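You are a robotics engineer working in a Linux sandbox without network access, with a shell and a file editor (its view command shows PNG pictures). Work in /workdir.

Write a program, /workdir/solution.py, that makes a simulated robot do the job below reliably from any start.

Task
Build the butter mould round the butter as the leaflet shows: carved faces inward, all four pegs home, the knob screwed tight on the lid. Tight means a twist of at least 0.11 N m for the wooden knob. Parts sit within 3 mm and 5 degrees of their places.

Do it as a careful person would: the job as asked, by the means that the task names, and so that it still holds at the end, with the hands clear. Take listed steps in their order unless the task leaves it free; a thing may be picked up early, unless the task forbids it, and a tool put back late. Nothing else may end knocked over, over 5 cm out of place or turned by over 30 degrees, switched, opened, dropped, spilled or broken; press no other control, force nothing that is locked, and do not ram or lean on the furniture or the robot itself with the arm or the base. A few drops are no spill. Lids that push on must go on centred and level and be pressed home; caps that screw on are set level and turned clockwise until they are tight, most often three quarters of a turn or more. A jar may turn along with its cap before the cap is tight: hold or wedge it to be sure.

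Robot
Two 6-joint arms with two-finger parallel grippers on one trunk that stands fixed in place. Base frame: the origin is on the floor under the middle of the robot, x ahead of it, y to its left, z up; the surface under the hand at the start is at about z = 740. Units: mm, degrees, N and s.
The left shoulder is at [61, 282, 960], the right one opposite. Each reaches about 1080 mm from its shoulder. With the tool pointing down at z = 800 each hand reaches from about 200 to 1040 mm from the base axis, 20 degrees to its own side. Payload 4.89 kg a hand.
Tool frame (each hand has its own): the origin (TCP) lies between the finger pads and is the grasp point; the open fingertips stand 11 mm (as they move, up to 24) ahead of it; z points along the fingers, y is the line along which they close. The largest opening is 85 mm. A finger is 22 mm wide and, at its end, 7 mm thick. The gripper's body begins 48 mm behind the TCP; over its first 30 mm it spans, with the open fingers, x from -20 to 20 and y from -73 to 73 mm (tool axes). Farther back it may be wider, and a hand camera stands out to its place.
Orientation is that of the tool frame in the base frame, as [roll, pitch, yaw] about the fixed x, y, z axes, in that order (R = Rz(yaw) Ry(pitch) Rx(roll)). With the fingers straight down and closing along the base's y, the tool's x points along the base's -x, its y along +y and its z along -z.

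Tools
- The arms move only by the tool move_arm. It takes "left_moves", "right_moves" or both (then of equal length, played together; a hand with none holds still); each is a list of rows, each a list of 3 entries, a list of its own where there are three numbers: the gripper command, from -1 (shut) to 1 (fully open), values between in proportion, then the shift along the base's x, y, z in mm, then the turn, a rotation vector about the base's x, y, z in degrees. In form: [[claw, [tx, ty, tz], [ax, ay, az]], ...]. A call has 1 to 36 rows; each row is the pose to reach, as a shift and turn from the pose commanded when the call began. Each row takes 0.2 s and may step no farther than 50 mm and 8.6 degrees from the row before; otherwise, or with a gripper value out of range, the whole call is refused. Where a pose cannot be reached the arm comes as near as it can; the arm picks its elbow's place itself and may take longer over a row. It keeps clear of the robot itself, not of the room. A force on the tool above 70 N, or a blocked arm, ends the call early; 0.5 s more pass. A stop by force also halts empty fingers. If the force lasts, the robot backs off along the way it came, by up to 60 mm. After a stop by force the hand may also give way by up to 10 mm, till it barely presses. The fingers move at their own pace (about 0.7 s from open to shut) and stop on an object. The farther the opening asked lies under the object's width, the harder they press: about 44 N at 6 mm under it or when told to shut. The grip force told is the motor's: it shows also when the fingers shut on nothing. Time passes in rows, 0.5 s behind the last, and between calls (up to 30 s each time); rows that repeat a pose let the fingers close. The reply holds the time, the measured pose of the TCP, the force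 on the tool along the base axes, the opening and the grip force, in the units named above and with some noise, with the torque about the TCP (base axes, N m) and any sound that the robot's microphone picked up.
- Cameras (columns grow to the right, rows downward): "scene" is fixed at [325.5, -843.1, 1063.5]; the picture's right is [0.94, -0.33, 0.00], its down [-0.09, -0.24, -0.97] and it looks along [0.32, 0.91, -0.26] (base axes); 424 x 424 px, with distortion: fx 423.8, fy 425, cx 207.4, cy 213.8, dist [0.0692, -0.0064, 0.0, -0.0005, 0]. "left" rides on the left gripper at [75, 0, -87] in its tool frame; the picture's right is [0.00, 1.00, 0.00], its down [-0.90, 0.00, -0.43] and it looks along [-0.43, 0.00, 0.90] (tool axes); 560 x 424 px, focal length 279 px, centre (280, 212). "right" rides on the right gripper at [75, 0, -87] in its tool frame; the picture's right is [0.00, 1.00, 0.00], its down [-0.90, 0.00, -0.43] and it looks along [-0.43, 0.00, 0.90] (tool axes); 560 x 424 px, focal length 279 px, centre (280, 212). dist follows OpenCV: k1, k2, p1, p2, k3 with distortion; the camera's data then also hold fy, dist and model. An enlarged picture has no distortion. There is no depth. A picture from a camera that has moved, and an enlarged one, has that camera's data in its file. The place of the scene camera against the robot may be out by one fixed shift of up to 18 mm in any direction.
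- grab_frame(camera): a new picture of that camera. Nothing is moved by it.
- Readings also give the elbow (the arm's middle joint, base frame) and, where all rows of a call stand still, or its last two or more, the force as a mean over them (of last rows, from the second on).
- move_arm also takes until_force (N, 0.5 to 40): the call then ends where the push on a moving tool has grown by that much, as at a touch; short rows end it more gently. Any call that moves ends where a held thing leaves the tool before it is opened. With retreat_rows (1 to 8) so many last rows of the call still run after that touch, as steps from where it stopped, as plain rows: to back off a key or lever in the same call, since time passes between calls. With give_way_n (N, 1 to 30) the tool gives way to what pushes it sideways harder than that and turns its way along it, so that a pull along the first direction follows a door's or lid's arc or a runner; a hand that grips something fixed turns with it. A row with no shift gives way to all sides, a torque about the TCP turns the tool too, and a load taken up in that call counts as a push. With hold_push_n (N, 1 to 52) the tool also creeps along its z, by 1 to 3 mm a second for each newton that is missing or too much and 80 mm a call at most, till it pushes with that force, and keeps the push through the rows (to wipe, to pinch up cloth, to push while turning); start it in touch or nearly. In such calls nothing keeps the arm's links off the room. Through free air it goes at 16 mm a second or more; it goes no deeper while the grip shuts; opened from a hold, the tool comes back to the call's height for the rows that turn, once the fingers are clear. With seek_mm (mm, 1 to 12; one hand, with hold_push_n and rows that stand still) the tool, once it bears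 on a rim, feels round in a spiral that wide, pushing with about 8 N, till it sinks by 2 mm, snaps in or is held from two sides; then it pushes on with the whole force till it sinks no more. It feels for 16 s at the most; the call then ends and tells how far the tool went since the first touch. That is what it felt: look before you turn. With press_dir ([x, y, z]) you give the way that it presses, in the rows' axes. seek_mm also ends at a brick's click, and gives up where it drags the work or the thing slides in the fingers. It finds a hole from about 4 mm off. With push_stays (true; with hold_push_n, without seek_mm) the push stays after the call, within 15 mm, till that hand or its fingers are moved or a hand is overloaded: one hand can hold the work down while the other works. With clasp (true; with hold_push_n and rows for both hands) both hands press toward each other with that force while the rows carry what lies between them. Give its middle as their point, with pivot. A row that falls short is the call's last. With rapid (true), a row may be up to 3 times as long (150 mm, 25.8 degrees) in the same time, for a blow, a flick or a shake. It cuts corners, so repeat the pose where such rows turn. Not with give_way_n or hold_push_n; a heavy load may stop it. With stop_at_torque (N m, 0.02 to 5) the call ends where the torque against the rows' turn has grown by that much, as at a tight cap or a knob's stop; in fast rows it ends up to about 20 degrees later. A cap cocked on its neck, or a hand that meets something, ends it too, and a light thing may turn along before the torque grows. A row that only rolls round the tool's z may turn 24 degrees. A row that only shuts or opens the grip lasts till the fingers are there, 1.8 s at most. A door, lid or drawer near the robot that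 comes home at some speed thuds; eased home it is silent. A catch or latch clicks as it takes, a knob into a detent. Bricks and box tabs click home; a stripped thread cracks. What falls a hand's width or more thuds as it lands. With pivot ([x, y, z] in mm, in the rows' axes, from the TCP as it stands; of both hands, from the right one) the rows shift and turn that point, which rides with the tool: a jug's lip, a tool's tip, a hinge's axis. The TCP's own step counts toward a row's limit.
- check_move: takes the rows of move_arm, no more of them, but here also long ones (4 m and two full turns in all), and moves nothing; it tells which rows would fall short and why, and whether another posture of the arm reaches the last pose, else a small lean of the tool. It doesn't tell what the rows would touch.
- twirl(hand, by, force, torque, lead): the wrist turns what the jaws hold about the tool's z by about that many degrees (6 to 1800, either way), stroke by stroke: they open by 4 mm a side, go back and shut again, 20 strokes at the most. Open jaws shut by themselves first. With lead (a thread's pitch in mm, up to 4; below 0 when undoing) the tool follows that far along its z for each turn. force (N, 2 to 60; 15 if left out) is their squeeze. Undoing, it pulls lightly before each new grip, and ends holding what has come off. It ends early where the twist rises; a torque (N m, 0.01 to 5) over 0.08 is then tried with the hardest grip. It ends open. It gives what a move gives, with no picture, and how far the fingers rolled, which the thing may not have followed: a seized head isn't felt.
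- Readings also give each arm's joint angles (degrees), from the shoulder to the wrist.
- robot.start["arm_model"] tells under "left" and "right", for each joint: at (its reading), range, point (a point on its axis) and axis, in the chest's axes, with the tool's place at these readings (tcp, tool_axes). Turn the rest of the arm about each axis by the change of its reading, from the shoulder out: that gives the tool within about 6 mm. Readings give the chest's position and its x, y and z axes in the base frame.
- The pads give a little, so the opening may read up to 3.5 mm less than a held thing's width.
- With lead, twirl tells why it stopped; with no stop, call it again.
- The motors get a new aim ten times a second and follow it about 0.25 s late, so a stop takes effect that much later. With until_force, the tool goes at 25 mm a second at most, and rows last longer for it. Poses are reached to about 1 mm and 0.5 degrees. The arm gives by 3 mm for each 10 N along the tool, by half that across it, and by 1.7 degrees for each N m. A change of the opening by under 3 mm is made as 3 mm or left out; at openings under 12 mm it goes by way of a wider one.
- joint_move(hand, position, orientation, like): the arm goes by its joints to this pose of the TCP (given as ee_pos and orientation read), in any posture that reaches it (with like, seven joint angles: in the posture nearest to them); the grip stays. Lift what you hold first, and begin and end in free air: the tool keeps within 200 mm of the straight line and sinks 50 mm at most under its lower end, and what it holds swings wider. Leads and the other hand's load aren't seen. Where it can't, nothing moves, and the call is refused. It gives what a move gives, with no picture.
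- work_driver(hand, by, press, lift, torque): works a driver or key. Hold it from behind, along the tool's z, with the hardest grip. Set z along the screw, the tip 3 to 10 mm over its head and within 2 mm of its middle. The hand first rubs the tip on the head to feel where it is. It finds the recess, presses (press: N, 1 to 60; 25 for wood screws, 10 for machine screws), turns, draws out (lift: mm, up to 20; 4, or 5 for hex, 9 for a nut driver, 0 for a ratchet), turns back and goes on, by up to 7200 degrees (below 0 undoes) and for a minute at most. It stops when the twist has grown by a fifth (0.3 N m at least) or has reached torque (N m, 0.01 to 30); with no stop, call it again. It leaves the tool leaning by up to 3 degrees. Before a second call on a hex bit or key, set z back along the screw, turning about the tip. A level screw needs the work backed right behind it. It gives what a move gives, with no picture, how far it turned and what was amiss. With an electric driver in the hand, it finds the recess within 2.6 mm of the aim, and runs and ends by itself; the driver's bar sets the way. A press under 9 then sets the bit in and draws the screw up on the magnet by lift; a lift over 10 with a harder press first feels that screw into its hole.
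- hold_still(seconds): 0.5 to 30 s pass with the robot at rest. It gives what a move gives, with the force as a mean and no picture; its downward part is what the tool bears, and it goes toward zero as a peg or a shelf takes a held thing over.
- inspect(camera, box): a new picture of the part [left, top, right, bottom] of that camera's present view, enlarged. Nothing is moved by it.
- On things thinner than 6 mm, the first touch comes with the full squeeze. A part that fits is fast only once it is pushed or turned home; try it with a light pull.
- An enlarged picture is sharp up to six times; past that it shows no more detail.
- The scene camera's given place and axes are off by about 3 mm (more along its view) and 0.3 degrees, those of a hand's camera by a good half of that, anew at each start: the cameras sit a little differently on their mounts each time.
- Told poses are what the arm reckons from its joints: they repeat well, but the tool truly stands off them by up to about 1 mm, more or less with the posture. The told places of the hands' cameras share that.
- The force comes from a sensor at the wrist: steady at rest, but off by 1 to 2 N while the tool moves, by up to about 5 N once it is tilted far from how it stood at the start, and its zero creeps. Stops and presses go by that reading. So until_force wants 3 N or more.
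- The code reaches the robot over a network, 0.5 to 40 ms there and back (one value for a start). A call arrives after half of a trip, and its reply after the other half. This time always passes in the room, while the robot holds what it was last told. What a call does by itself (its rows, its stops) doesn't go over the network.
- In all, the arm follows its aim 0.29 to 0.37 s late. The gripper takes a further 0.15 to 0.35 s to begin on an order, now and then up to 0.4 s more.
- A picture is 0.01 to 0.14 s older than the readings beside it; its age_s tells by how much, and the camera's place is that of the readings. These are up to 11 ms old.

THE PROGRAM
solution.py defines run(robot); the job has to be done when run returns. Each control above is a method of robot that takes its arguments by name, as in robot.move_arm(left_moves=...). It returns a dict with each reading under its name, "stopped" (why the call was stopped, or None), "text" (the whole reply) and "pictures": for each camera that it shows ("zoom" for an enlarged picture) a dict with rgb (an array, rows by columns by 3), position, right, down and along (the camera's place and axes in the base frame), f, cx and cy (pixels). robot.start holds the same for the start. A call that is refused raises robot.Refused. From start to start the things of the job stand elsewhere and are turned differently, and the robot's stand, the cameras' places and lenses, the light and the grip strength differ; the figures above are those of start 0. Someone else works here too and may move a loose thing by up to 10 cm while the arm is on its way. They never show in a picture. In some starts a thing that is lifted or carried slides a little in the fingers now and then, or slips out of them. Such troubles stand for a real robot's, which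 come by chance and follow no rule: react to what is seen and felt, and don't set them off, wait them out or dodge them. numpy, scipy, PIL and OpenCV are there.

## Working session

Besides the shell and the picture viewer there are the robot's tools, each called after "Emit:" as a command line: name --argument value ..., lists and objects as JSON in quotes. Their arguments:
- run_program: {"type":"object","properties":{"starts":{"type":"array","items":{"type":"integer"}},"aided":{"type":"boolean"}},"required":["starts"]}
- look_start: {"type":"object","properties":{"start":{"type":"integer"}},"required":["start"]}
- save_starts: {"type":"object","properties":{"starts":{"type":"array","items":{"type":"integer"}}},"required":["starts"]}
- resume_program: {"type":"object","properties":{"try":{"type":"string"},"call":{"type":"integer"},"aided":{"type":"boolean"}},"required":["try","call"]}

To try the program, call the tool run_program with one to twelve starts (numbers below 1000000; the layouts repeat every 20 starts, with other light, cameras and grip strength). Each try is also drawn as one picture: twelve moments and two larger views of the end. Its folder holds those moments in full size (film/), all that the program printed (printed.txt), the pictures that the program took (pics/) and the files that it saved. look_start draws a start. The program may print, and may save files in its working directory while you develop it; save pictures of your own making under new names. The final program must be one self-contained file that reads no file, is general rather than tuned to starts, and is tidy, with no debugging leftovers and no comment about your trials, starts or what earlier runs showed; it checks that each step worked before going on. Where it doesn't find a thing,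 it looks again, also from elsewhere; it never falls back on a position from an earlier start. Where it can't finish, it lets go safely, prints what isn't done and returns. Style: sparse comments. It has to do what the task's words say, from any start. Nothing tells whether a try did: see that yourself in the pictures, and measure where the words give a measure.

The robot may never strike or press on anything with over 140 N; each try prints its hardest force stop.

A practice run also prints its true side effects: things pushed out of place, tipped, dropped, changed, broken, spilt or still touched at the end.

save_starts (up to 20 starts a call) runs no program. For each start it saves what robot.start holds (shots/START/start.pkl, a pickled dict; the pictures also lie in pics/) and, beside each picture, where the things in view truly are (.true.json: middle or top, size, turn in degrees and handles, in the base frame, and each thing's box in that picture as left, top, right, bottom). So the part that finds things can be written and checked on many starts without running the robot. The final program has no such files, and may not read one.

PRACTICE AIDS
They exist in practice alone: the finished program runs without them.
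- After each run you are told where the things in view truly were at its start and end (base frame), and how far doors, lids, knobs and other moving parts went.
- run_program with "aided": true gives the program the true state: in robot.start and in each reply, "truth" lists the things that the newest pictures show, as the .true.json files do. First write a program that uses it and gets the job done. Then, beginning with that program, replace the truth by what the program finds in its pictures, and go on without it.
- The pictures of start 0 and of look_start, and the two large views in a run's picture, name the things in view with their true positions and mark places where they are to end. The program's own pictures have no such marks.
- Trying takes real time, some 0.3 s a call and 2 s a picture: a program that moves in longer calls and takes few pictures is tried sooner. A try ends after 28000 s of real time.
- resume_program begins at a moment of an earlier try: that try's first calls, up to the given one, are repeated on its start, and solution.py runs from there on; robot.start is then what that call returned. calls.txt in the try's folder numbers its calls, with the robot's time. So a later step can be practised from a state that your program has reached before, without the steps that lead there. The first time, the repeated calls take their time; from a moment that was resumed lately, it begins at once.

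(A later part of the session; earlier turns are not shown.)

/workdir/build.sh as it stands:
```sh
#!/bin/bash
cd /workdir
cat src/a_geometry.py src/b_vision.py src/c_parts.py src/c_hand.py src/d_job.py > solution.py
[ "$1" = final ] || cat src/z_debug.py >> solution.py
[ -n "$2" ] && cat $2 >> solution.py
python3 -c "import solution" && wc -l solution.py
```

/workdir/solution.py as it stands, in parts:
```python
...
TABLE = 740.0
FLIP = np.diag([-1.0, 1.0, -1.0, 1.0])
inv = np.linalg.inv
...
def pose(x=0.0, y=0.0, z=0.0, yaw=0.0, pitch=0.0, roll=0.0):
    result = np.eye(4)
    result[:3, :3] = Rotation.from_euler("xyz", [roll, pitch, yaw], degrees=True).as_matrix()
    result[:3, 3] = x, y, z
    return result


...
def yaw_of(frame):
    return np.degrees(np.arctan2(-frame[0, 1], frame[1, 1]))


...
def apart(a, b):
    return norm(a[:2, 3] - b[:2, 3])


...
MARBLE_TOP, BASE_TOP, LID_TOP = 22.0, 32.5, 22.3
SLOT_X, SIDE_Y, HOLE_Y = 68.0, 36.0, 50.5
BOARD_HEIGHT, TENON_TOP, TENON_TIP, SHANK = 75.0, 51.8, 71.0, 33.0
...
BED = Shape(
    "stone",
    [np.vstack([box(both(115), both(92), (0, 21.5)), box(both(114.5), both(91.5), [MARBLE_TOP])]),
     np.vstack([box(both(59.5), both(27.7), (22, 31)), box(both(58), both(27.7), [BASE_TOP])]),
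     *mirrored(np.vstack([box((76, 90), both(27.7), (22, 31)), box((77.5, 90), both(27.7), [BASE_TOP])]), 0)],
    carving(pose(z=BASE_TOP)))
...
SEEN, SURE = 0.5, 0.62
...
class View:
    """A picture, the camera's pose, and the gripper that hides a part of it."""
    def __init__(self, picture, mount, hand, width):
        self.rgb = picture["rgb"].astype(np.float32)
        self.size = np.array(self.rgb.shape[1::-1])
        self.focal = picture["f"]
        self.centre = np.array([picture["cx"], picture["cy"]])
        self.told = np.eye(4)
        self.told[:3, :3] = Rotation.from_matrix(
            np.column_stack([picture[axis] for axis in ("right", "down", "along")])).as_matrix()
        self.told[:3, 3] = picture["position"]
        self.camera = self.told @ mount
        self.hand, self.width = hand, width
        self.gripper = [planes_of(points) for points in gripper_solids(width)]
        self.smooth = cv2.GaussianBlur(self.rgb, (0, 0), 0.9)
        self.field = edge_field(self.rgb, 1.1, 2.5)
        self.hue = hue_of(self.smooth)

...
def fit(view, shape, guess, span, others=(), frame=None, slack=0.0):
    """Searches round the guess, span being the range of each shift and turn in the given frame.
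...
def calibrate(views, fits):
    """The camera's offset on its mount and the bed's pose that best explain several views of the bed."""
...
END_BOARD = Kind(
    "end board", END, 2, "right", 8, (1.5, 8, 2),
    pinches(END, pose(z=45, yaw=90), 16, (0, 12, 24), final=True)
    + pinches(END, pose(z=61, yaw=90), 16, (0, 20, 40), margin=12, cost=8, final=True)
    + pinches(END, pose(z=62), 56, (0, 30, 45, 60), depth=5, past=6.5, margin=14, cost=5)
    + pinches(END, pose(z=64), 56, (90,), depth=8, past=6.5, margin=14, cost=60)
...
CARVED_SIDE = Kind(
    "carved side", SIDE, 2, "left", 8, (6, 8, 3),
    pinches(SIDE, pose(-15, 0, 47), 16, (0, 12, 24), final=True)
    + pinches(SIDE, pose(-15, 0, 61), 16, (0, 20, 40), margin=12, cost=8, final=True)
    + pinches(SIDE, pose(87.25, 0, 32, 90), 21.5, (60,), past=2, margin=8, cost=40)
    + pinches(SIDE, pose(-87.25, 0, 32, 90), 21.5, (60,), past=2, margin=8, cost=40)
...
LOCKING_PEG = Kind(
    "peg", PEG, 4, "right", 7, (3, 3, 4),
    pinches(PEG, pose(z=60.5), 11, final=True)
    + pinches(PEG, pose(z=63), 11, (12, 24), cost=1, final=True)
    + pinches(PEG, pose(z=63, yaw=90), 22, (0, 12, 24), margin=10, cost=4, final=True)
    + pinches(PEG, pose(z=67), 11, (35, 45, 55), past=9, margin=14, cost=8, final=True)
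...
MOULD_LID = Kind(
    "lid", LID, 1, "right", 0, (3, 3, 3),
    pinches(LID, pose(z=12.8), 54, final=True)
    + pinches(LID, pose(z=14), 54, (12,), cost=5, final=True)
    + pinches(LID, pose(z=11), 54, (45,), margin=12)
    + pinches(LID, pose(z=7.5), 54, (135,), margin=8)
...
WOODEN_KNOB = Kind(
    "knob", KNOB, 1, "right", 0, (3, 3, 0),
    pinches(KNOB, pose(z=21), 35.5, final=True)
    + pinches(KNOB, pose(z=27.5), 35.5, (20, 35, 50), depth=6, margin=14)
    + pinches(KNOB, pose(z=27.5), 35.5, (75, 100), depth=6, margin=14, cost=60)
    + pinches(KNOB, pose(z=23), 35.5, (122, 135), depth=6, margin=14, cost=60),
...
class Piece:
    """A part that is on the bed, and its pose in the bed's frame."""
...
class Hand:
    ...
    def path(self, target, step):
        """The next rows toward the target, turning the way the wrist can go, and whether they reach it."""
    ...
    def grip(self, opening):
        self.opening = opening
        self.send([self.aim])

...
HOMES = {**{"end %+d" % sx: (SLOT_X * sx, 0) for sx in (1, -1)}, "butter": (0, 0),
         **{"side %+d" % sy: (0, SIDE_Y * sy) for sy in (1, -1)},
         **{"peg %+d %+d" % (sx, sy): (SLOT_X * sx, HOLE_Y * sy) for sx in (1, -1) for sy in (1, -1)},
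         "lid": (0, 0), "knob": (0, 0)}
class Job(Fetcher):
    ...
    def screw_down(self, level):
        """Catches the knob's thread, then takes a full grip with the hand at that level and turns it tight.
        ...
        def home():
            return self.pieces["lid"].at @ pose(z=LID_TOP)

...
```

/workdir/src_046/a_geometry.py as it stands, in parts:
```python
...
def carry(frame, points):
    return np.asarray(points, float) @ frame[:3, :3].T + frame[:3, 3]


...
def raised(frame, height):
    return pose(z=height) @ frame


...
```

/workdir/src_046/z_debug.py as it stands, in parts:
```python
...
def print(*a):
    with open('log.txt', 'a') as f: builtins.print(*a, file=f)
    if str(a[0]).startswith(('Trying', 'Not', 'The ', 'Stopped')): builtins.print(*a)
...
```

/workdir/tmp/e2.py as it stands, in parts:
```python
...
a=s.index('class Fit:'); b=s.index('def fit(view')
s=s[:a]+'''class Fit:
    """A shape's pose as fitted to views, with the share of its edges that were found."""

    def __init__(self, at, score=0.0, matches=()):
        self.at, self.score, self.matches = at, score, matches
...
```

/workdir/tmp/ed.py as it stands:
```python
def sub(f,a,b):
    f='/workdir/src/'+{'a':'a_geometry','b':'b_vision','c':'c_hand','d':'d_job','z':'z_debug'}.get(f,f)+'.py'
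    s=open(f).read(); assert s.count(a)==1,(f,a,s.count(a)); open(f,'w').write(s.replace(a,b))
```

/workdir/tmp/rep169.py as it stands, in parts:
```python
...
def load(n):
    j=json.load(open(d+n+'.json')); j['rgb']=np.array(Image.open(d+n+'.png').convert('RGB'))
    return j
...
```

View /workdir/runs/072_start185/film.png

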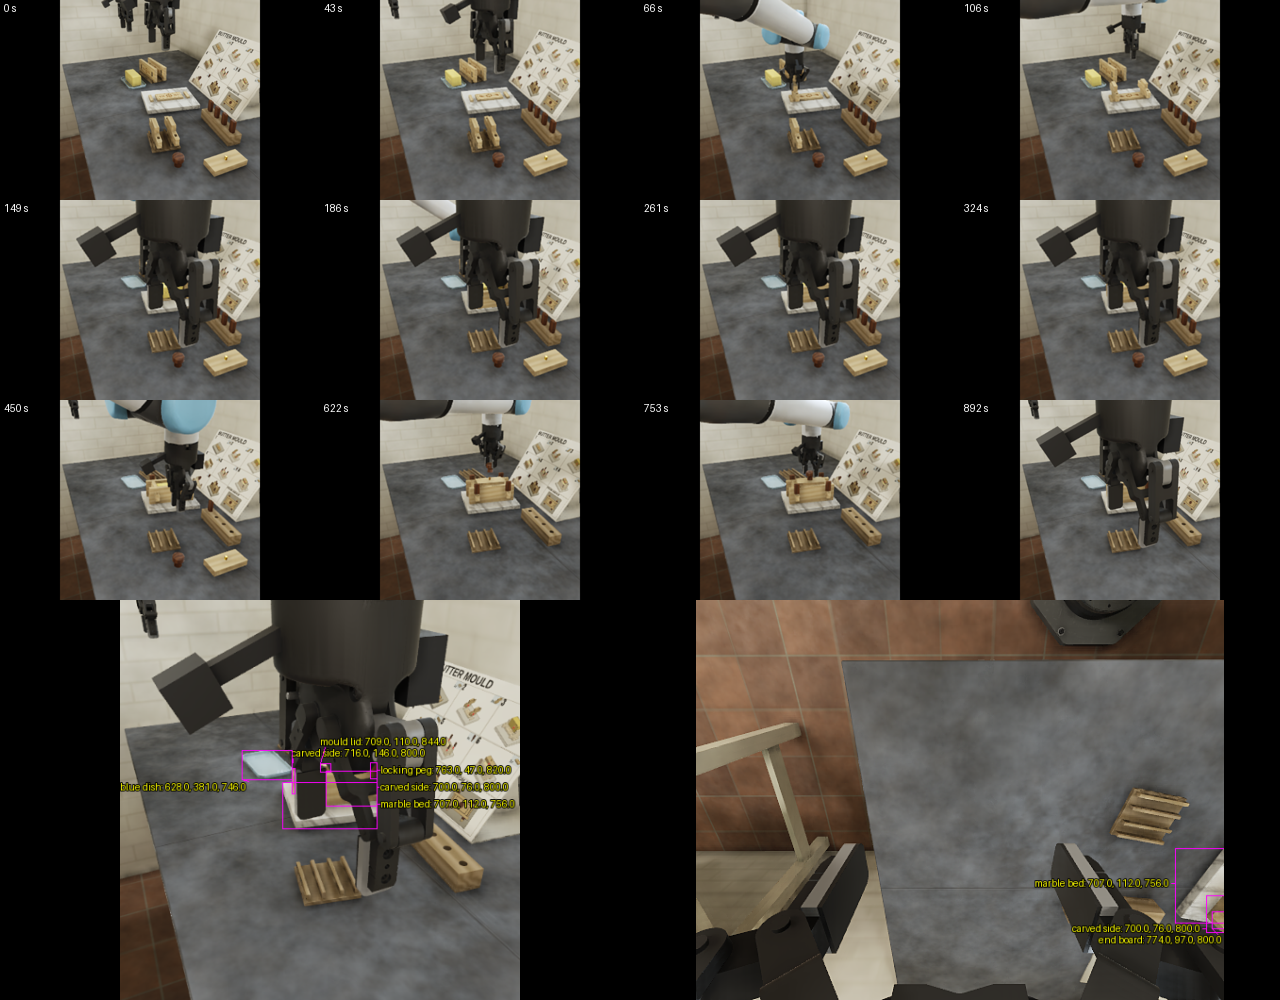

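```bash
cd /workdir; ls runs/072_start185/pics/*.png | xargs -n1 basename | tr '\n' ' '; cat > tmp/lidoff.py <<'E'
import sys, json, glob, os, numpy as np
sys.path.insert(0,'/workdir'); sys.dont_write_bytecode=True
from PIL import Image
from solution import *
BEDS={0:(653,62,68),1:(517,21,-31),2:(726,20,172),3:(602,-17,11),4:(553,5,-29),5:(707,112,-12),6:(580,10,-26),7:(528,-32,-174),8:(481,9,-37),9:(434,10,44),10:(544,-92,-168),11:(656,-71,90),12:(634,-88,-128),13:(502,-104,145),14:(546,3,-13),15:(461,-42,-75),16:(504,26,-13),17:(609,6,164),18:(474,-6,94),19:(596,3,126)}
L=np.eye(4); L[:3,:3]=np.column_stack([(0,1,0),(-0.9026,0,-0.4303),(-0.4303,0,0.9026)]); L[:3,3]=(75,0,-87)
def meta(f):
    p=json.load(open(f[:-4]+'.json'))
    cam=np.eye(4); cam[:3,:3]=np.column_stack([p[a] for a in ('right','down','along')]); cam[:3,3]=p['position']
    return p,cam@np.linalg.inv(L)@FLIP
def view(f,mount):
    p,h=meta(f); p['rgb']=np.array(Image.open(f).convert('RGB'))
    return View(p,mount,h,85)
def one(d):
    s=int(d.split('start')[1]); b=BEDS[s%20]; bed0=pose(b[0],b[1],TABLE,b[2])
    fs=sorted(glob.glob(d+'/pics/*_right.png'))[1:]
    cal=[f for f in fs if abs(meta(f)[1][2,3]-940)<3 and apart(meta(f)[1],bed0)<10][:3]
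    views=[view(f,np.eye(4)) for f in cal]
    fits=[fit(v,BED,bed0,(7,7,4,0,0,2),slack=0.7) for v in views]
    mount,bed0,err=calibrate(views,fits); bed0=pose(*bed0[:2,3],TABLE,yaw_of(bed0))
    rev=[f for f in fs if abs(meta(f)[1][2,3]-955)<3 and apart(meta(f)[1],bed0)<6]
    zooms=sorted(glob.glob(d+'/pics/*_zoom.png')); num=lambda f:int(os.path.basename(f).split('_')[0])
    before=[f for f in rev if num(f)<num(zooms[-1])][-1:]; after=[f for f in rev if num(f)>num(zooms[-1])]
    out=[]
    for f in before+after:
        pcs={}
        for sx in (1,-1): pcs['end %+d'%sx]=Piece(END_BOARD,pose(SLOT_X*sx,0,MARBLE_TOP))
        for sy in (1,-1): pcs['side %+d'%sy]=Piece(CARVED_SIDE,pose(0,SIDE_Y*sy,MARBLE_TOP,0 if sy>0 else 180))
        for sx in (1,-1):
            for sy in (1,-1): pcs['peg %+d %+d'%(sx,sy)]=Piece(LOCKING_PEG,pose(SLOT_X*sx,HOLE_Y*sy,MARBLE_TOP+TENON_TOP-SHANK))
        pcs['lid']=Piece(MOULD_LID,pose(z=87.5))
        if f in after: pcs['knob']=Piece(WOODEN_KNOB,pose(z=87.5+LID_TOP))
        v=view(f,mount)
        obs=lambda but,bed:[(p.kind.shape,bed@p.at) for p in pcs.values() if p is not but]
        g=fit(v,BED,bed0,(3,3,0,0,0,1),obs(None,bed0)); bed=g.at if g.score>SURE and g.count>25 else bed0
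        t=''
        for name in ('lid','knob'):
            if name in pcs:
                p=pcs[name]; g=fit(v,p.kind.shape,bed@p.at,p.kind.play,obs(p,bed)); o=inv(bed)@g.at
                t+='%s(%.1f,%.1f) '%(name[0],o[0,3],o[1,3])
        out.append(t)
    print(s,' | '.join(out),flush=True)
for d in sys.argv[1:]:
    try: one(d)
    except Exception as e: print(d,'ERR',repr(e))
E
python3 tmp/lidoff.py runs/072_start* runs/071_start*
```

```text
000_left.png 000_right.png 000_scene.png 004_left.png 009_left.png 011_left.png 014_left.png 021_right.png 024_right.png 026_right.png 030_right.png 034_zoom.png 043_right.png 055_right.png 060_zoom.png 070_right.png 081_right.png 086_left.png 090_zoom.png 101_left.png 110_left.png 113_left.png 117_zoom.png 121_left.png 131_left.png 141_left.png 157_left.png 172_left.png 175_left.png 177_left.png 180_zoom.png 185_left.png 194_left.png 204_left.png 219_left.png 234_left.png 238_right.png 241_zoom.png 250_right.png 260_right.png 263_right.png 266_zoom.png 275_right.png 285_right.png 288_right.png 291_zoom.png 300_right.png 309_right.png 312_right.png 316_zoom.png 318_right.png 321_zoom.png 324_right.png 326_right.png 328_right.png 331_right.png 333_right.png 336_right.png 338_right.png 341_right.png 343_right.png 345_right.png 348_zoom.png 357_right.png 366_right.png 369_right.png 374_zoom.png 383_right.png 391_right.png 394_right.png 398_zoom.png 407_right.png 433_right.png 447_right.png 452_left.png 465_left.png 169 l(0.7,0.8)  | l(0.1,0.5) k(-0.0,0.6)  | l(0.5,-0.1) k(0.3,-0.1)  | l(0.5,-0.1) k(0.4,0.2) 
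178 l(-0.1,1.8)  | l(-0.1,0.6) k(0.3,0.6)  | l(0.3,0.5) k(0.3,0.6)  | l(0.4,0.4) k(0.1,0.4) 
179 l(0.5,1.3)  | l(0.1,-0.1) k(0.4,-0.0) 
180 l(0.5,1.4)  | l(1.3,1.2) k(1.1,1.3)  | l(0.9,0.9) k(0.9,1.0)  | l(1.0,0.8) k(1.0,0.9) 
181 l(1.3,-1.6)  | l(2.7,-0.9) k(2.5,-1.0)  | l(2.5,-0.3) k(2.1,-0.3)  | l(2.5,-0.2) k(2.1,-0.3) 
182 l(-1.5,-1.1)  | l(-0.3,-0.4) k(-0.0,-0.3) 
183 l(0.0,1.0)  | l(0.1,1.1) k(-0.1,1.3)  | l(-0.1,0.2) k(-0.1,0.5)  | l(0.1,0.3) k(-0.1,0.5) 
184 l(0.5,-0.8)  | l(0.2,-0.7) k(0.2,-0.8)  | l(0.4,-0.3) k(0.2,-0.4)  | l(0.3,-0.3) k(0.2,-0.4) 
185 l(0.3,-1.1)  | l(1.3,-1.2) k(1.0,-1.3)  | l(1.4,-1.0) k(1.2,-0.7) 
186 l(0.5,-1.1)  | l(1.3,-0.5) k(1.1,-0.5)  | l(1.2,-0.6) k(0.9,-0.5)  | l(1.2,-0.4) k(1.1,-0.5) 
187 l(-0.7,-1.5)  | l(0.5,-1.1) k(0.7,-1.2)  | l(0.5,-0.3) k(0.6,-0.2)  | l(0.4,-0.2) k(0.5,-0.3) 
188 l(1.5,-1.1)  | l(2.4,-0.6) k(2.1,-0.7)  | l(2.2,-0.5) k(2.1,-0.5)  | l(2.4,-0.4) k(2.0,-0.5) 
164 l(0.2,1.7)  | l(-0.9,0.7) k(-1.1,0.5)  | l(-0.9,0.5) k(-1.1,0.4)  | l(-0.7,0.5) k(-1.0,0.4) 
166 l(0.7,-1.1)  | l(0.9,-0.7) k(0.6,-0.9)  | l(0.7,-0.2) k(0.5,-0.3)  | l(0.8,-0.2) k(0.5,-0.3) 
167 l(-0.6,-0.2)  | l(-0.2,0.0) k(0.1,-0.0)  | l(-0.2,0.2) k(-0.0,0.1)  | l(0.1,0.3) k(0.0,0.1) 
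168 l(0.9,-1.3)  | l(1.8,-0.6) k(1.5,-0.8)  | l(1.7,-0.4) k(1.3,-0.5)  | l(1.6,-0.3) k(1.2,-0.5) 
169 l(0.3,1.2)  | l(0.2,0.6) k(0.0,0.9)  | l(0.4,0.1) k(0.3,0.2)  | l(0.3,0.0) k(0.1,0.3) 
171 l(-1.1,0.9)  | l(-0.8,-0.0) k(-1.1,-0.1)  | l(-1.0,-0.2) k(-1.1,-0.2) 
172 l(0.9,-1.7)  | l(-0.0,-0.9) k(0.2,-1.0)  | l(0.2,-0.6) k(0.3,-0.6)  | l(-0.2,-0.5) k(0.2,-0.7) 
173 l(-0.6,1.1)  | l(-0.4,0.4) k(-0.2,0.5)  | l(-0.3,0.2) k(-0.0,0.3)  | l(-0.5,0.2) k(-0.2,0.4) 
174 l(0.4,-0.6)  | l(0.3,-0.1) k(0.3,-0.1)  | l(0.4,0.2) k(0.1,0.2)  | l(0.3,-0.0) k(0.0,-0.1) 
175 l(0.9,-0.4)  | l(0.4,-0.5) k(0.6,-0.5)  | l(0.5,-0.1) k(0.6,-0.2) 
176 l(0.6,-0.4)  | l(1.1,0.2) k(0.9,0.2)  | l(1.1,0.2) k(0.9,0.1)  | l(1.0,0.1) k(0.8,0.2) 
177 l(-0.7,1.0)  | l(-0.3,1.0) k(-0.3,0.9)  | l(-0.3,0.6) k(-0.2,0.5)  | l(-0.3,0.6) k(-0.2,0.5) 
```

```bash
cd /workdir; python3 - <<'E'
import sys; sys.path.insert(0,'tmp'); sys.dont_write_bytecode=True
from ed import sub
sub('d','''    def screw_down(self, level):
        """Catches the knob's thread, then takes a full grip with the hand at that level and turns it tight.

        If it binds after a few turns or never does, it is taken off again.
        """
        hand, load = self.hand, self.hand.load
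        grasp = raised(hand.aim, level - hand.aim[2, 3])
''','''    def screw_down(self, centre):
        """Catches the knob's thread, then turns it tight with the hand at the centre, which draws the lid there.

        If it binds after a few turns or never does, it is taken off again.
        """
        hand, load = self.hand, self.hand.load
        grasp = pose(*centre - hand.aim[:3, 3]) @ hand.aim
''')
sub('d','''        self.screw_down((self.bed @ home() @ hand.load.grip.frame)[2, 3])
''','''        self.screw_down(carry(self.bed, (0, 0, (home() @ hand.load.grip.frame)[2, 3])))
''')
E
./build.sh final; rm -rf __pycache__; diff tmp/final_072.py solution.py; cp solution.py tmp/final_073.py; sed -n 1,75p src/a_geometry.py; python3 -B -c "
from solution import *
c=carry(pose(500,10,TABLE,30),(0,0,120.0)); print(c, c.shape); a=pose(501,12,870,77); print((pose(*c-a[:3,3])@a).round(2))"
```

```text
1793 solution.py
1697,1698c1697,1698
<     def screw_down(self, level):
<         """Catches the knob's thread, then takes a full grip with the hand at that level and turns it tight.
---
>     def screw_down(self, centre):
>         """Catches the knob's thread, then turns it tight with the hand at the centre, which draws the lid there.
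1703c1703
<         grasp = raised(hand.aim, level - hand.aim[2, 3])
---
>         grasp = pose(*centre - hand.aim[:3, 3]) @ hand.aim
1724c1724
<         self.screw_down((self.bed @ home() @ hand.load.grip.frame)[2, 3])
---
>         self.screw_down(carry(self.bed, (0, 0, (home() @ hand.load.grip.frame)[2, 3])))
"""Builds the butter mould: end boards, butter, carved sides, pegs, lid, knob.

Parts are found and measured by fitting the edges of their models to hand-camera pictures.
Poses are 4 x 4 matrices in mm, angles are in degrees. A part's origin is the middle of its
foot. A hand's frame is its tool frame turned so that z is up when the fingers point down.
"""
import collections
import contextlib
import functools
import itertools

import cv2
import numpy as np
from scipy.optimize import least_squares
from scipy.spatial import ConvexHull
from scipy.spatial.transform import Rotation

TABLE = 740.0
FLIP = np.diag([-1.0, 1.0, -1.0, 1.0])
inv = np.linalg.inv
norm = np.linalg.norm


class Trouble(Exception):
    """A step did not work."""


class GiveUp(Exception):
    """A step did not work, and trying it again would not help."""


class Dropped(Trouble):
    """A part has left the fingers."""

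    def __init__(self, kind, at):
        super().__init__("the %s slipped out of the fingers" % kind.name)
        self.kind, self.at = kind, at


# ---------------------------------------------------------------- geometry

def pose(x=0.0, y=0.0, z=0.0, yaw=0.0, pitch=0.0, roll=0.0):
    result = np.eye(4)
    result[:3, :3] = Rotation.from_euler("xyz", [roll, pitch, yaw], degrees=True).as_matrix()
    result[:3, 3] = x, y, z
    return result


def nudge(step):
    """Poses from rows of a shift and a rotation vector."""
    step = np.asarray(step, float)
    result = np.zeros(step.shape[:-1] + (4, 4))
    result[..., :3, :3] = Rotation.from_rotvec(step[..., 3:], degrees=True).as_matrix()
    result[..., :3, 3] = step[..., :3]
    result[..., 3, 3] = 1
    return result


def carry(frame, points):
    return np.asarray(points, float) @ frame[:3, :3].T + frame[:3, 3]


def carry_all(frames, points):
    return points @ frames[:, :3, :3].transpose(0, 2, 1) + frames[:, None, :3, 3]


def raised(frame, height):
    return pose(z=height) @ frame


def yaw_of(frame):
    return np.degrees(np.arctan2(-frame[0, 1], frame[1, 1]))


def tilt_of(frame):
[500.  10. 860.] (3,)
[[ 2.2e-01 -9.7e-01  0.0e+00  5.0e+02]
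 [ 9.7e-01  2.2e-01  0.0e+00  1.0e+01]
 [ 0.0e+00  0.0e+00  1.0e+00  8.6e+02]
 [ 0.0e+00  0.0e+00  0.0e+00  1.0e+00]]
```

Emit:
run_program --starts '[181,188,189,190,191,192,193,194,195,196,197,198]' --aided false

```text
start 181: the program ran to its end; ended at 793 s after 371 calls; force stops 0; side effects: none; picture: runs/073_start181/film.png
truly, at the start (base frame, mm): marble bed middle [517.0, 21.0, 756.0], turned -31.0 degrees; end board middle [442.0, -235.0, 785.0], turned -26.0 degrees; carved side middle [622.0, 318.0, 785.0], turned -103.0 degrees; end board middle [493.0, -259.0, 785.0], turned -26.0 degrees; carved side middle [676.0, 305.0, 785.0], turned -103.0 degrees; locking peg middle [669.0, -195.0, 785.0], turned -98.0 degrees; locking peg middle [663.0, -243.0, 785.0], turned -98.0 degrees; locking peg middle [657.0, -290.0, 785.0], turned -98.0 degrees; locking peg middle [650.0, -338.0, 785.0], turned -98.0 degrees; cold butter middle [440.0, 276.0, 771.0], turned -107.0 degrees; mould lid middle [523.0, -446.0, 757.0], turned 9.0 degrees; wooden knob middle [745.0, -230.0, 759.0], turned 72.0 degrees; long draining stand middle [649.0, 311.0, 750.0], turned -103.0 degrees; peg block middle [660.0, -266.0, 760.0], turned -98.0 degrees; leaflet middle [855.0, 113.0, 873.0], turned -95.0 degrees; blue dish middle [440.0, 276.0, 746.0], turned -107.0 degrees
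truly, at the end (base frame, mm): marble bed middle [517.0, 21.0, 756.0], turned -31.0 degrees; end board middle [459.0, 56.0, 800.0], turned -31.0 degrees; carved side middle [498.0, -10.0, 800.0], turned 149.0 degrees; end board middle [575.0, -15.0, 800.0], turned -32.0 degrees; carved side middle [536.0, 51.0, 800.0], turned -31.0 degrees; locking peg middle [432.0, 13.0, 819.0], turned 149.0 degrees; locking peg middle [548.0, -58.0, 819.0], turned 148.0 degrees; locking peg middle [485.0, 99.0, 819.0], turned -32.0 degrees; locking peg middle [601.0, 29.0, 819.0], turned 148.0 degrees; cold butter middle [517.0, 22.0, 800.0], turned 149.0 degrees; mould lid middle [517.0, 21.0, 844.0], turned -32.0 degrees; wooden knob middle [517.0, 21.0, 869.0], turned 101.0 degrees; blue dish middle [440.0, 276.0, 746.0], turned -107.0 degrees; short draining stand middle [467.0, -247.0, 750.0], turned -116.0 degrees; long draining stand middle [649.0, 311.0, 750.0], turned -103.0 degrees
The mould is built.

start 188: the program ran to its end; ended at 778 s after 370 calls; force stops 0; side effects: none; picture: runs/073_start188/film.png
truly, at the start (base frame, mm): marble bed middle [481.0, 9.0, 756.0], turned -37.0 degrees; end board middle [535.0, -260.0, 785.0], turned -2.0 degrees; carved side middle [644.0, 306.0, 785.0], turned -100.0 degrees; end board middle [591.0, -262.0, 785.0], turned -2.0 degrees; carved side middle [699.0, 296.0, 785.0], turned -100.0 degrees; locking peg middle [681.0, -212.0, 785.0], turned -90.0 degrees; locking peg middle [681.0, -260.0, 785.0], turned -90.0 degrees; locking peg middle [681.0, -308.0, 785.0], turned -90.0 degrees; locking peg middle [681.0, -356.0, 785.0], turned -90.0 degrees; cold butter middle [512.0,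 298.0, 771.0], turned -95.0 degrees; mould lid middle [394.0, -277.0, 757.0], turned -24.0 degrees; wooden knob middle [798.0, -265.0, 759.0], turned -79.0 degrees; long draining stand middle [672.0, 301.0, 750.0], turned -100.0 degrees; peg block middle [681.0, -284.0, 760.0], turned -90.0 degrees; short draining stand middle [563.0, -261.0, 750.0], turned -92.0 degrees; blue dish middle [512.0, 298.0, 746.0], turned -95.0 degrees
truly, at the end (base frame, mm): marble bed middle [481.0, 9.0, 756.0], turned -37.0 degrees; end board middle [426.0, 49.0, 800.0], turned -38.0 degrees; carved side middle [458.0, -20.0, 800.0], turned 143.0 degrees; end board middle [534.0, -32.0, 800.0], turned -37.0 degrees; carved side middle [502.0, 37.0, 800.0], turned -37.0 degrees; locking peg middle [395.0, 9.0, 819.0], turned 142.0 degrees; locking peg middle [565.0, 8.0, 819.0], turned 142.0 degrees; locking peg middle [503.0, -73.0, 819.0], turned -37.0 degrees; locking peg middle [457.0, 89.0, 819.0], turned 142.0 degrees; cold butter middle [481.0, 10.0, 800.0], turned 143.0 degrees; mould lid middle [480.0, 9.0, 844.0], turned -38.0 degrees; wooden knob middle [480.0, 9.0, 869.0], turned -56.0 degrees; blue dish middle [512.0, 298.0, 746.0], turned -95.0 degrees; short draining stand middle [563.0, -261.0, 750.0], turned -92.0 degrees
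The mould is built.

start 189: the program ran to its end; ended at 775 s after 373 calls; force stops 0; side effects: none; picture: runs/073_start189/film.png
truly, at the start (base frame, mm): marble bed middle [434.0, 10.0, 756.0], turned 44.0 degrees; end board middle [503.0, -271.0, 785.0], turned 16.0 degrees; carved side middle [613.0, 315.0, 785.0], turned -88.0 degrees; end board middle [557.0, -255.0, 785.0], turned 16.0 degrees; carved side middle [669.0, 317.0, 785.0], turned -88.0 degrees; locking peg middle [641.0, -140.0, 785.0], turned -77.0 degrees; locking peg middle [652.0, -187.0, 785.0], turned -77.0 degrees; locking peg middle [663.0, -233.0, 785.0], turned -77.0 degrees; locking peg middle [674.0, -280.0, 785.0], turned -77.0 degrees; cold butter middle [487.0, 280.0, 771.0], turned -104.0 degrees; mould lid middle [634.0, -463.0, 757.0], turned -122.0 degrees; wooden knob middle [851.0, -396.0, 759.0], turned -132.0 degrees; long draining stand middle [641.0, 316.0, 750.0], turned -88.0 degrees; blue dish middle [487.0, 280.0, 746.0], turned -104.0 degrees; peg block middle [658.0, -210.0, 760.0], turned -77.0 degrees; short draining stand middle [530.0, -263.0, 750.0], turned -74.0 degrees
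truly, at the end (base frame, mm): marble bed middle [434.0, 10.0, 756.0], turned 44.0 degrees; end board middle [385.0, -38.0, 800.0], turned 44.0 degrees; carved side middle [410.0, 36.0, 800.0], turned 44.0 degrees; end board middle [483.0, 57.0, 800.0], turned 44.0 degrees; carved side middle [459.0, -17.0, 800.0], turned -136.0 degrees; locking peg middle [448.0, 93.0, 819.0], turned 44.0 degrees; locking peg middle [421.0, -74.0, 819.0], turned 44.0 degrees; locking peg middle [519.0, 20.0, 819.0], turned 44.0 degrees; locking peg middle [350.0, -1.0, 819.0], turned 44.0 degrees; cold butter middle [435.0, 10.0, 800.0], turned -136.0 degrees; mould lid middle [434.0, 9.0, 844.0], turned -136.0 degrees; wooden knob middle [434.0, 9.0, 869.0], turned -88.0 degrees; blue dish middle [487.0, 280.0, 746.0], turned -104.0 degrees; short draining stand middle [530.0, -263.0, 750.0], turned -74.0 degrees; long draining stand middle [641.0, 316.0, 750.0], turned -88.0 degrees
The mould is built.

start 190: the program ran to its end; ended at 805 s after 379 calls; force stops 0; side effects: none; picture: runs/073_start190/film.png
truly, at the start (base frame, mm): marble bed middle [544.0, -91.0, 756.0], turned -168.0 degrees; end board middle [487.0, -337.0, 785.0], turned -13.0 degrees; carved side middle [654.0, 197.0, 785.0], turned -77.0 degrees; end board middle [542.0, -350.0, 785.0], turned -13.0 degrees; carved side middle [708.0, 209.0, 785.0], turned -77.0 degrees; locking peg middle [668.0, -248.0, 785.0], turned -96.0 degrees; locking peg middle [663.0, -296.0, 785.0], turned -96.0 degrees; locking peg middle [659.0, -344.0, 785.0], turned -96.0 degrees; locking peg middle [654.0, -392.0, 785.0], turned -96.0 degrees; cold butter middle [448.0, 159.0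, 771.0], turned -56.0 degrees; mould lid middle [623.0, -533.0, 757.0], turned 136.0 degrees; wooden knob middle [782.0, -300.0, 759.0], turned 59.0 degrees; short draining stand middle [514.0, -344.0, 750.0], turned -103.0 degrees; peg block middle [661.0, -320.0, 760.0], turned -96.0 degrees; long draining stand middle [681.0, 203.0, 750.0], turned -77.0 degrees; blue dish middle [448.0, 159.0, 746.0], turned -56.0 degrees
truly, at the end (base frame, mm): marble bed middle [544.0, -91.0, 756.0], turned -168.0 degrees; end board middle [478.0, -106.0, 800.0], turned 12.0 degrees; carved side middle [537.0, -57.0, 800.0], turned 12.0 degrees; end board middle [610.0, -77.0, 800.0], turned 12.0 degrees; carved side middle [551.0, -127.0, 800.0], turned -168.0 degrees; locking peg middle [600.0, -28.0, 819.0], turned -168.0 degrees; locking peg middle [621.0, -127.0, 819.0], turned -168.0 degrees; locking peg middle [467.0, -57.0, 819.0], turned -168.0 degrees; locking peg middle [488.0, -156.0, 819.0], turned 12.0 degrees; cold butter middle [545.0, -92.0, 800.0], turned 12.0 degrees; mould lid middle [544.0, -91.0, 844.0], turned -167.0 degrees; wooden knob middle [544.0, -91.0, 869.0], turned 71.0 degrees; short draining stand middle [514.0, -344.0, 750.0], turned -103.0 degrees; peg block middle [661.0, -320.0, 760.0], turned -96.0 degrees
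The mould is built.

start 191: the program ran to its end; ended at 814 s after 380 calls; force stops 0; side effects: none; picture: runs/073_start191/film.png
truly, at the start (base frame, mm): marble bed middle [656.0, -71.0, 756.0], turned 90.0 degrees; end board middle [553.0, -298.0, 785.0], turned 31.0 degrees; carved side middle [693.0, 249.0, 785.0], turned -57.0 degrees; end board middle [601.0, -269.0, 785.0], turned 31.0 degrees; carved side middle [740.0, 279.0, 785.0], turned -57.0 degrees; locking peg middle [714.0, -252.0, 785.0], turned -95.0 degrees; locking peg middle [710.0, -300.0, 785.0], turned -95.0 degrees; locking peg middle [706.0, -348.0, 785.0], turned -95.0 degrees; locking peg middle [702.0, -396.0, 785.0], turned -95.0 degrees; cold butter middle [522.0, 226.0, 771.0], turned -128.0 degrees; mould lid middle [529.0, -464.0, 757.0], turned 77.0 degrees; wooden knob middle [824.0, -271.0, 759.0], turned -59.0 degrees; blue dish middle [522.0, 226.0, 746.0], turned -128.0 degrees; peg block middle [708.0, -324.0, 760.0], turned -95.0 degrees; long draining stand middle [717.0, 264.0, 750.0], turned -57.0 degrees; short draining stand middle [577.0, -284.0, 750.0], turned -59.0 degrees
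truly, at the end (base frame, mm): marble bed middle [656.0, -71.0, 756.0], turned 90.0 degrees; end board middle [657.0, -139.0, 800.0], turned 90.0 degrees; carved side middle [620.0, -71.0, 800.0], turned 90.0 degrees; end board middle [656.0, -3.0, 800.0], turned 90.0 degrees; carved side middle [692.0, -71.0, 800.0], turned -90.0 degrees; locking peg middle [605.0, -3.0, 819.0], turned -90.0 degrees; locking peg middle [707.0, -139.0, 819.0], turned -89.0 degrees; locking peg middle [707.0, -3.0, 819.0], turned 90.0 degrees; locking peg middle [606.0, -140.0, 819.0], turned 90.0 degrees; cold butter middle [657.0, -72.0, 800.0], turned 90.0 degrees; mould lid middle [656.0, -72.0, 844.0], turned -89.0 degrees; wooden knob middle [656.0, -72.0, 869.0], turned -28.0 degrees; short draining stand middle [577.0, -284.0, 750.0], turned -59.0 degrees; blue dish middle [522.0, 225.0, 746.0], turned -128.0 degrees
The mould is built.

start 192: the program ran to its end; ended at 835 s after 384 calls; force stops 0; side effects: none; picture: runs/073_start192/film.png
truly, at the start (base frame, mm): marble bed middle [634.0, -87.0, 756.0], turned -128.0 degrees; end board middle [588.0, -374.0, 785.0], turned 23.0 degrees; carved side middle [704.0, 229.0, 785.0], turned -111.0 degrees; end board middle [639.0, -352.0, 785.0], turned 23.0 degrees; carved side middle [757.0, 209.0, 785.0], turned -111.0 degrees; locking peg middle [735.0, -291.0, 785.0], turned -94.0 degrees; locking peg middle [732.0, -339.0, 785.0], turned -94.0 degrees; locking peg middle [729.0, -387.0, 785.0], turned -94.0 degrees; locking peg middle [726.0, -435.0, 785.0], turned -94.0 degrees; cold butter middle [544.0, 157.0, 771.0], turned -89.0 degrees; mould lid middle [834.0, -438.0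, 757.0], turned -58.0 degrees; wooden knob middle [539.0, -489.0, 759.0], turned -165.0 degrees; long draining stand middle [730.0, 219.0, 750.0], turned -111.0 degrees; peg block middle [731.0, -363.0, 760.0], turned -94.0 degrees; short draining stand middle [614.0, -363.0, 750.0], turned -67.0 degrees; blue dish middle [544.0, 157.0, 746.0], turned -89.0 degrees
truly, at the end (base frame, mm): marble bed middle [634.0, -87.0, 756.0], turned -128.0 degrees; end board middle [592.0, -141.0, 800.0], turned 52.0 degrees; carved side middle [606.0, -65.0, 800.0], turned 52.0 degrees; end board middle [675.0, -33.0, 800.0], turned 52.0 degrees; carved side middle [662.0, -110.0, 800.0], turned -128.0 degrees; locking peg middle [715.0, -65.0, 819.0], turned -128.0 degrees; locking peg middle [632.0, -172.0, 819.0], turned 52.0 degrees; locking peg middle [552.0, -109.0, 819.0], turned 52.0 degrees; locking peg middle [635.0, -2.0, 819.0], turned 52.0 degrees; cold butter middle [635.0, -87.0, 800.0], turned 53.0 degrees; mould lid middle [634.0, -87.0, 844.0], turned 53.0 degrees; wooden knob middle [634.0, -87.0, 869.0], turned -109.0 degrees; short draining stand middle [614.0, -363.0, 750.0], turned -67.0 degrees
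The mould is built.

start 193: the program ran to its end; ended at 834 s after 396 calls; force stops 0; side effects: none; picture: runs/073_start193/film.png
truly, at the start (base frame, mm): marble bed middle [502.0, -104.0, 756.0], turned 145.0 degrees; end board middle [509.0, -355.0, 785.0], turned 0.0 degrees; carved side middle [685.0, 192.0, 785.0], turned -76.0 degrees; end board middle [565.0, -355.0, 785.0], turned 0.0 degrees; carved side middle [739.0, 206.0, 785.0], turned -76.0 degrees; locking peg middle [711.0, -311.0, 785.0], turned -92.0 degrees; locking peg middle [709.0, -359.0, 785.0], turned -92.0 degrees; locking peg middle [707.0, -407.0, 785.0], turned -92.0 degrees; locking peg middle [705.0, -455.0, 785.0], turned -92.0 degrees; cold butter middle [508.0, 169.0, 771.0], turned -77.0 degrees; mould lid middle [519.0, -525.0, 757.0], turned -46.0 degrees; wooden knob middle [771.0, -193.0, 759.0], turned 65.0 degrees; short draining stand middle [537.0, -355.0, 750.0], turned -90.0 degrees; peg block middle [708.0, -383.0, 760.0], turned -92.0 degrees; blue dish middle [508.0, 169.0, 746.0], turned -77.0 degrees; long draining stand middle [712.0, 199.0, 750.0], turned -76.0 degrees
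truly, at the end (base frame, mm): marble bed middle [502.0, -104.0, 756.0], turned 145.0 degrees; end board middle [557.0, -144.0, 800.0], turned 144.0 degrees; carved side middle [480.0, -133.0, 800.0], turned 144.0 degrees; end board middle [446.0, -65.0, 800.0], turned 144.0 degrees; carved side middle [523.0, -75.0, 800.0], turned -36.0 degrees; locking peg middle [586.0, -103.0, 819.0], turned -36.0 degrees; locking peg middle [527.0, -185.0, 819.0], turned -36.0 degrees; locking peg middle [476.0, -24.0, 819.0], turned -36.0 degrees; locking peg middle [417.0, -106.0, 819.0], turned -36.0 degrees; cold butter middle [503.0, -104.0, 800.0], turned -36.0 degrees; mould lid middle [502.0, -104.0, 844.0], turned -36.0 degrees; wooden knob middle [502.0, -104.0, 869.0], turned 89.0 degrees; short draining stand middle [537.0, -355.0, 750.0], turned -90.0 degrees
Trying again: the peg slipped out of the fingers
The mould is built.

start 194: the program ran to its end; ended at 797 s after 384 calls; force stops 0; side effects: none; picture: runs/073_start194/film.png
truly, at the start (base frame, mm): marble bed middle [546.0, 3.0, 756.0], turned -13.0 degrees; end board middle [484.0, -218.0, 785.0], turned -36.0 degrees; carved side middle [630.0, 282.0, 785.0], turned -92.0 degrees; end board middle [529.0, -250.0, 785.0], turned -36.0 degrees; carved side middle [686.0, 280.0, 785.0], turned -92.0 degrees; locking peg middle [630.0, -172.0, 785.0], turned -89.0 degrees; locking peg middle [631.0, -220.0, 785.0], turned -89.0 degrees; locking peg middle [632.0, -268.0, 785.0], turned -89.0 degrees; locking peg middle [634.0, -316.0, 785.0], turned -89.0 degrees; cold butter middle [463.0, 231.0, 771.0], turned -117.0 degrees; mould lid middle [732.0, -447.0,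 757.0], turned -160.0 degrees; wooden knob middle [506.0, -447.0, 759.0], turned 21.0 degrees; blue dish middle [463.0, 231.0, 746.0], turned -117.0 degrees; peg block middle [632.0, -244.0, 760.0], turned -89.0 degrees; long draining stand middle [658.0, 281.0, 750.0], turned -92.0 degrees; short draining stand middle [507.0, -234.0, 750.0], turned -126.0 degrees
truly, at the end (base frame, mm): marble bed middle [546.0, 3.0, 756.0], turned -13.0 degrees; end board middle [480.0, 20.0, 800.0], turned -14.0 degrees; carved side middle [538.0, -31.0, 800.0], turned 167.0 degrees; end board middle [612.0, -12.0, 800.0], turned -14.0 degrees; carved side middle [555.0, 39.0, 800.0], turned -13.0 degrees; locking peg middle [600.0, -61.0, 819.0], turned 166.0 degrees; locking peg middle [469.0, -30.0, 819.0], turned 166.0 degrees; locking peg middle [492.0, 69.0, 819.0], turned 166.0 degrees; locking peg middle [625.0, 37.0, 819.0], turned 167.0 degrees; cold butter middle [546.0, 5.0, 800.0], turned 166.0 degrees; mould lid middle [547.0, 3.0, 844.0], turned 166.0 degrees; wooden knob middle [547.0, 3.0, 869.0], turned 68.0 degrees; blue dish middle [462.0, 231.0, 746.0], turned -117.0 degrees; short draining stand middle [507.0, -234.0, 750.0], turned -126.0 degrees
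The mould is built.

start 195: the program ran to its end; ended at 805 s after 375 calls; force stops 0; side effects: none; picture: runs/073_start195/film.png
truly, at the start (base frame, mm): marble bed middle [461.0, -42.0, 756.0], turned -75.0 degrees; end board middle [587.0, -284.0, 785.0], turned 7.0 degrees; carved side middle [716.0, 209.0, 785.0], turned -84.0 degrees; end board middle [642.0, -277.0, 785.0], turned 7.0 degrees; carved side middle [771.0, 215.0, 785.0], turned -84.0 degrees; locking peg middle [717.0, -244.0, 785.0], turned -92.0 degrees; locking peg middle [716.0, -292.0, 785.0], turned -92.0 degrees; locking peg middle [715.0, -340.0, 785.0], turned -92.0 degrees; locking peg middle [713.0, -388.0, 785.0], turned -92.0 degrees; cold butter middle [584.0, 245.0, 771.0], turned -76.0 degrees; mould lid middle [604.0, -533.0, 757.0], turned 179.0 degrees; wooden knob middle [740.0, -175.0, 759.0], turned 67.0 degrees; peg block middle [715.0, -316.0, 760.0], turned -92.0 degrees; blue dish middle [584.0, 245.0, 746.0], turned -76.0 degrees; short draining stand middle [614.0, -280.0, 750.0], turned -83.0 degrees; long draining stand middle [744.0, 212.0, 750.0], turned -84.0 degrees
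truly, at the end (base frame, mm): marble bed middle [461.0, -42.0, 756.0], turned -75.0 degrees; end board middle [443.0, 24.0, 800.0], turned 105.0 degrees; carved side middle [426.0, -51.0, 800.0], turned 105.0 degrees; end board middle [479.0, -108.0, 800.0], turned 105.0 degrees; carved side middle [496.0, -33.0, 800.0], turned -75.0 degrees; locking peg middle [492.0, 36.0, 819.0], turned -75.0 degrees; locking peg middle [528.0, -94.0, 819.0], turned -75.0 degrees; locking peg middle [430.0, -121.0, 819.0], turned 105.0 degrees; locking peg middle [395.0, 10.0, 819.0], turned -75.0 degrees; cold butter middle [461.0, -43.0, 800.0], turned -74.0 degrees; mould lid middle [461.0, -43.0, 844.0], turned -75.0 degrees; wooden knob middle [461.0, -43.0, 869.0], turned 82.0 degrees; short draining stand middle [614.0, -280.0, 750.0], turned -83.0 degrees
The mould is built.

start 196: the program ran to its end; ended at 791 s after 375 calls; force stops 0; side effects: none; picture: runs/073_start196/film.png
truly, at the start (base frame, mm): marble bed middle [504.0, 26.0, 756.0], turned -13.0 degrees; end board middle [589.0, -248.0, 785.0], turned -20.0 degrees; carved side middle [683.0, 215.0, 785.0], turned -96.0 degrees; end board middle [641.0, -268.0, 785.0], turned -20.0 degrees; carved side middle [739.0, 208.0, 785.0], turned -96.0 degrees; locking peg middle [736.0, -139.0, 785.0], turned -97.0 degrees; locking peg middle [730.0, -187.0, 785.0], turned -97.0 degrees; locking peg middle [725.0, -235.0, 785.0], turned -97.0 degrees; locking peg middle [719.0, -283.0, 785.0], turned -97.0 degrees; cold butter middle [517.0, 291.0, 771.0], turned -84.0 degrees; mould lid middle [482.0, -288.0, 757.0], turned 98.0 degrees; wooden knob middle [773.0, -478.0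, 759.0], turned -95.0 degrees; short draining stand middle [615.0, -258.0, 750.0], turned -110.0 degrees; peg block middle [727.0, -211.0, 760.0], turned -97.0 degrees; long draining stand middle [711.0, 211.0, 750.0], turned -96.0 degrees; blue dish middle [517.0, 291.0, 746.0], turned -84.0 degrees
truly, at the end (base frame, mm): marble bed middle [504.0, 26.0, 756.0], turned -13.0 degrees; end board middle [570.0, 10.0, 800.0], turned -14.0 degrees; carved side middle [495.0, -9.0, 800.0], turned 166.0 degrees; end board middle [438.0, 42.0, 800.0], turned -14.0 degrees; carved side middle [513.0, 61.0, 800.0], turned -14.0 degrees; locking peg middle [450.0, 91.0, 819.0], turned 166.0 degrees; locking peg middle [582.0, 59.0, 819.0], turned 167.0 degrees; locking peg middle [558.0, -39.0, 819.0], turned 166.0 degrees; locking peg middle [426.0, -7.0, 819.0], turned -14.0 degrees; cold butter middle [504.0, 26.0, 800.0], turned -14.0 degrees; mould lid middle [504.0, 26.0, 844.0], turned 166.0 degrees; wooden knob middle [504.0, 26.0, 869.0], turned -49.0 degrees; blue dish middle [517.0, 291.0, 746.0], turned -84.0 degrees
The mould is built.

start 197: the program ran to its end; ended at 809 s after 374 calls; force stops 0; side effects: none; picture: runs/073_start197/film.png
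truly, at the start (base frame, mm): marble bed middle [609.0, 6.0, 756.0], turned 164.0 degrees; end board middle [593.0, -277.0, 785.0], turned 17.0 degrees; carved side middle [676.0, 321.0, 785.0], turned -115.0 degrees; end board middle [646.0, -261.0, 785.0], turned 17.0 degrees; carved side middle [727.0, 297.0, 785.0], turned -115.0 degrees; locking peg middle [720.0, -183.0, 785.0], turned -90.0 degrees; locking peg middle [720.0, -231.0, 785.0], turned -90.0 degrees; locking peg middle [720.0, -279.0, 785.0], turned -90.0 degrees; locking peg middle [720.0, -327.0, 785.0], turned -90.0 degrees; cold butter middle [497.0, 274.0, 771.0], turned -72.0 degrees; mould lid middle [771.0, -442.0, 757.0], turned 25.0 degrees; wooden knob middle [440.0, -262.0, 759.0], turned -156.0 degrees; short draining stand middle [620.0, -269.0, 750.0], turned -73.0 degrees; peg block middle [720.0, -255.0, 760.0], turned -90.0 degrees; blue dish middle [497.0, 274.0, 746.0], turned -72.0 degrees; leaflet middle [872.0, -132.0, 873.0], turned -86.0 degrees
truly, at the end (base frame, mm): marble bed middle [609.0, 6.0, 756.0], turned 164.0 degrees; end board middle [674.0, -12.0, 800.0], turned 164.0 degrees; carved side middle [598.0, -28.0, 800.0], turned 164.0 degrees; end board middle [543.0, 26.0, 800.0], turned 164.0 degrees; carved side middle [619.0, 41.0, 800.0], turned -16.0 degrees; locking peg middle [660.0, -61.0, 819.0], turned 164.0 degrees; locking peg middle [558.0, 74.0, 819.0], turned 164.0 degrees; locking peg middle [529.0, -23.0, 819.0], turned -17.0 degrees; locking peg middle [688.0, 36.0, 819.0], turned -16.0 degrees; cold butter middle [608.0, 6.0, 800.0], turned -16.0 degrees; mould lid middle [609.0, 6.0, 844.0], turned -16.0 degrees; wooden knob middle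 [609.0, 6.0, 869.0], turned -142.0 degrees; blue dish middle [497.0, 274.0, 746.0], turned -72.0 degrees
The mould is built.

start 198: the program ran to its end; ended at 803 s after 377 calls; force stops 0; side effects: none; picture: runs/073_start198/film.png
truly, at the start (base frame, mm): marble bed middle [474.0, -6.0, 756.0], turned 94.0 degrees; end board middle [466.0, -265.0, 785.0], turned 24.0 degrees; carved side middle [593.0, 234.0, 785.0], turned -89.0 degrees; end board middle [517.0, -242.0, 785.0], turned 24.0 degrees; carved side middle [649.0, 235.0, 785.0], turned -89.0 degrees; locking peg middle [640.0, -103.0, 785.0], turned -100.0 degrees; locking peg middle [632.0, -150.0, 785.0], turned -100.0 degrees; locking peg middle [624.0, -198.0, 785.0], turned -100.0 degrees; locking peg middle [616.0, -245.0, 785.0], turned -100.0 degrees; cold butter middle [459.0, 258.0, 771.0], turned -84.0 degrees; mould lid middle [691.0, -422.0, 757.0], turned 133.0 degrees; wooden knob middle [703.0, -232.0, 759.0], turned -86.0 degrees; long draining stand middle [621.0, 235.0, 750.0], turned -89.0 degrees; blue dish middle [459.0, 258.0, 746.0], turned -84.0 degrees; peg block middle [628.0, -174.0, 760.0], turned -100.0 degrees; short draining stand middle [491.0, -253.0, 750.0], turned -66.0 degrees
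truly, at the end (base frame, mm): marble bed middle [474.0, -6.0, 756.0], turned 94.0 degrees; end board middle [479.0, -74.0, 800.0], turned 94.0 degrees; carved side middle [438.0, -8.0, 800.0], turned 94.0 degrees; end board middle [469.0, 62.0, 800.0], turned 94.0 degrees; carved side middle [510.0, -4.0, 800.0], turned -86.0 degrees; locking peg middle [428.0, -77.0, 819.0], turned -86.0 degrees; locking peg middle [419.0, 59.0, 819.0], turned -86.0 degrees; locking peg middle [520.0, 65.0, 819.0], turned -86.0 degrees; locking peg middle [529.0, -71.0, 819.0], turned -86.0 degrees; cold butter middle [475.0, -6.0, 800.0], turned -86.0 degrees; mould lid middle [474.0, -6.0, 844.0], turned -86.0 degrees; wooden knob middle [474.0, -6.0, 869.0], turned -52.0 degrees; blue dish middle [459.0, 258.0, 746.0], turned -84.0 degrees; short draining stand middle [491.0, -253.0, 750.0], turned -66.0 degrees
The mould is built.
```

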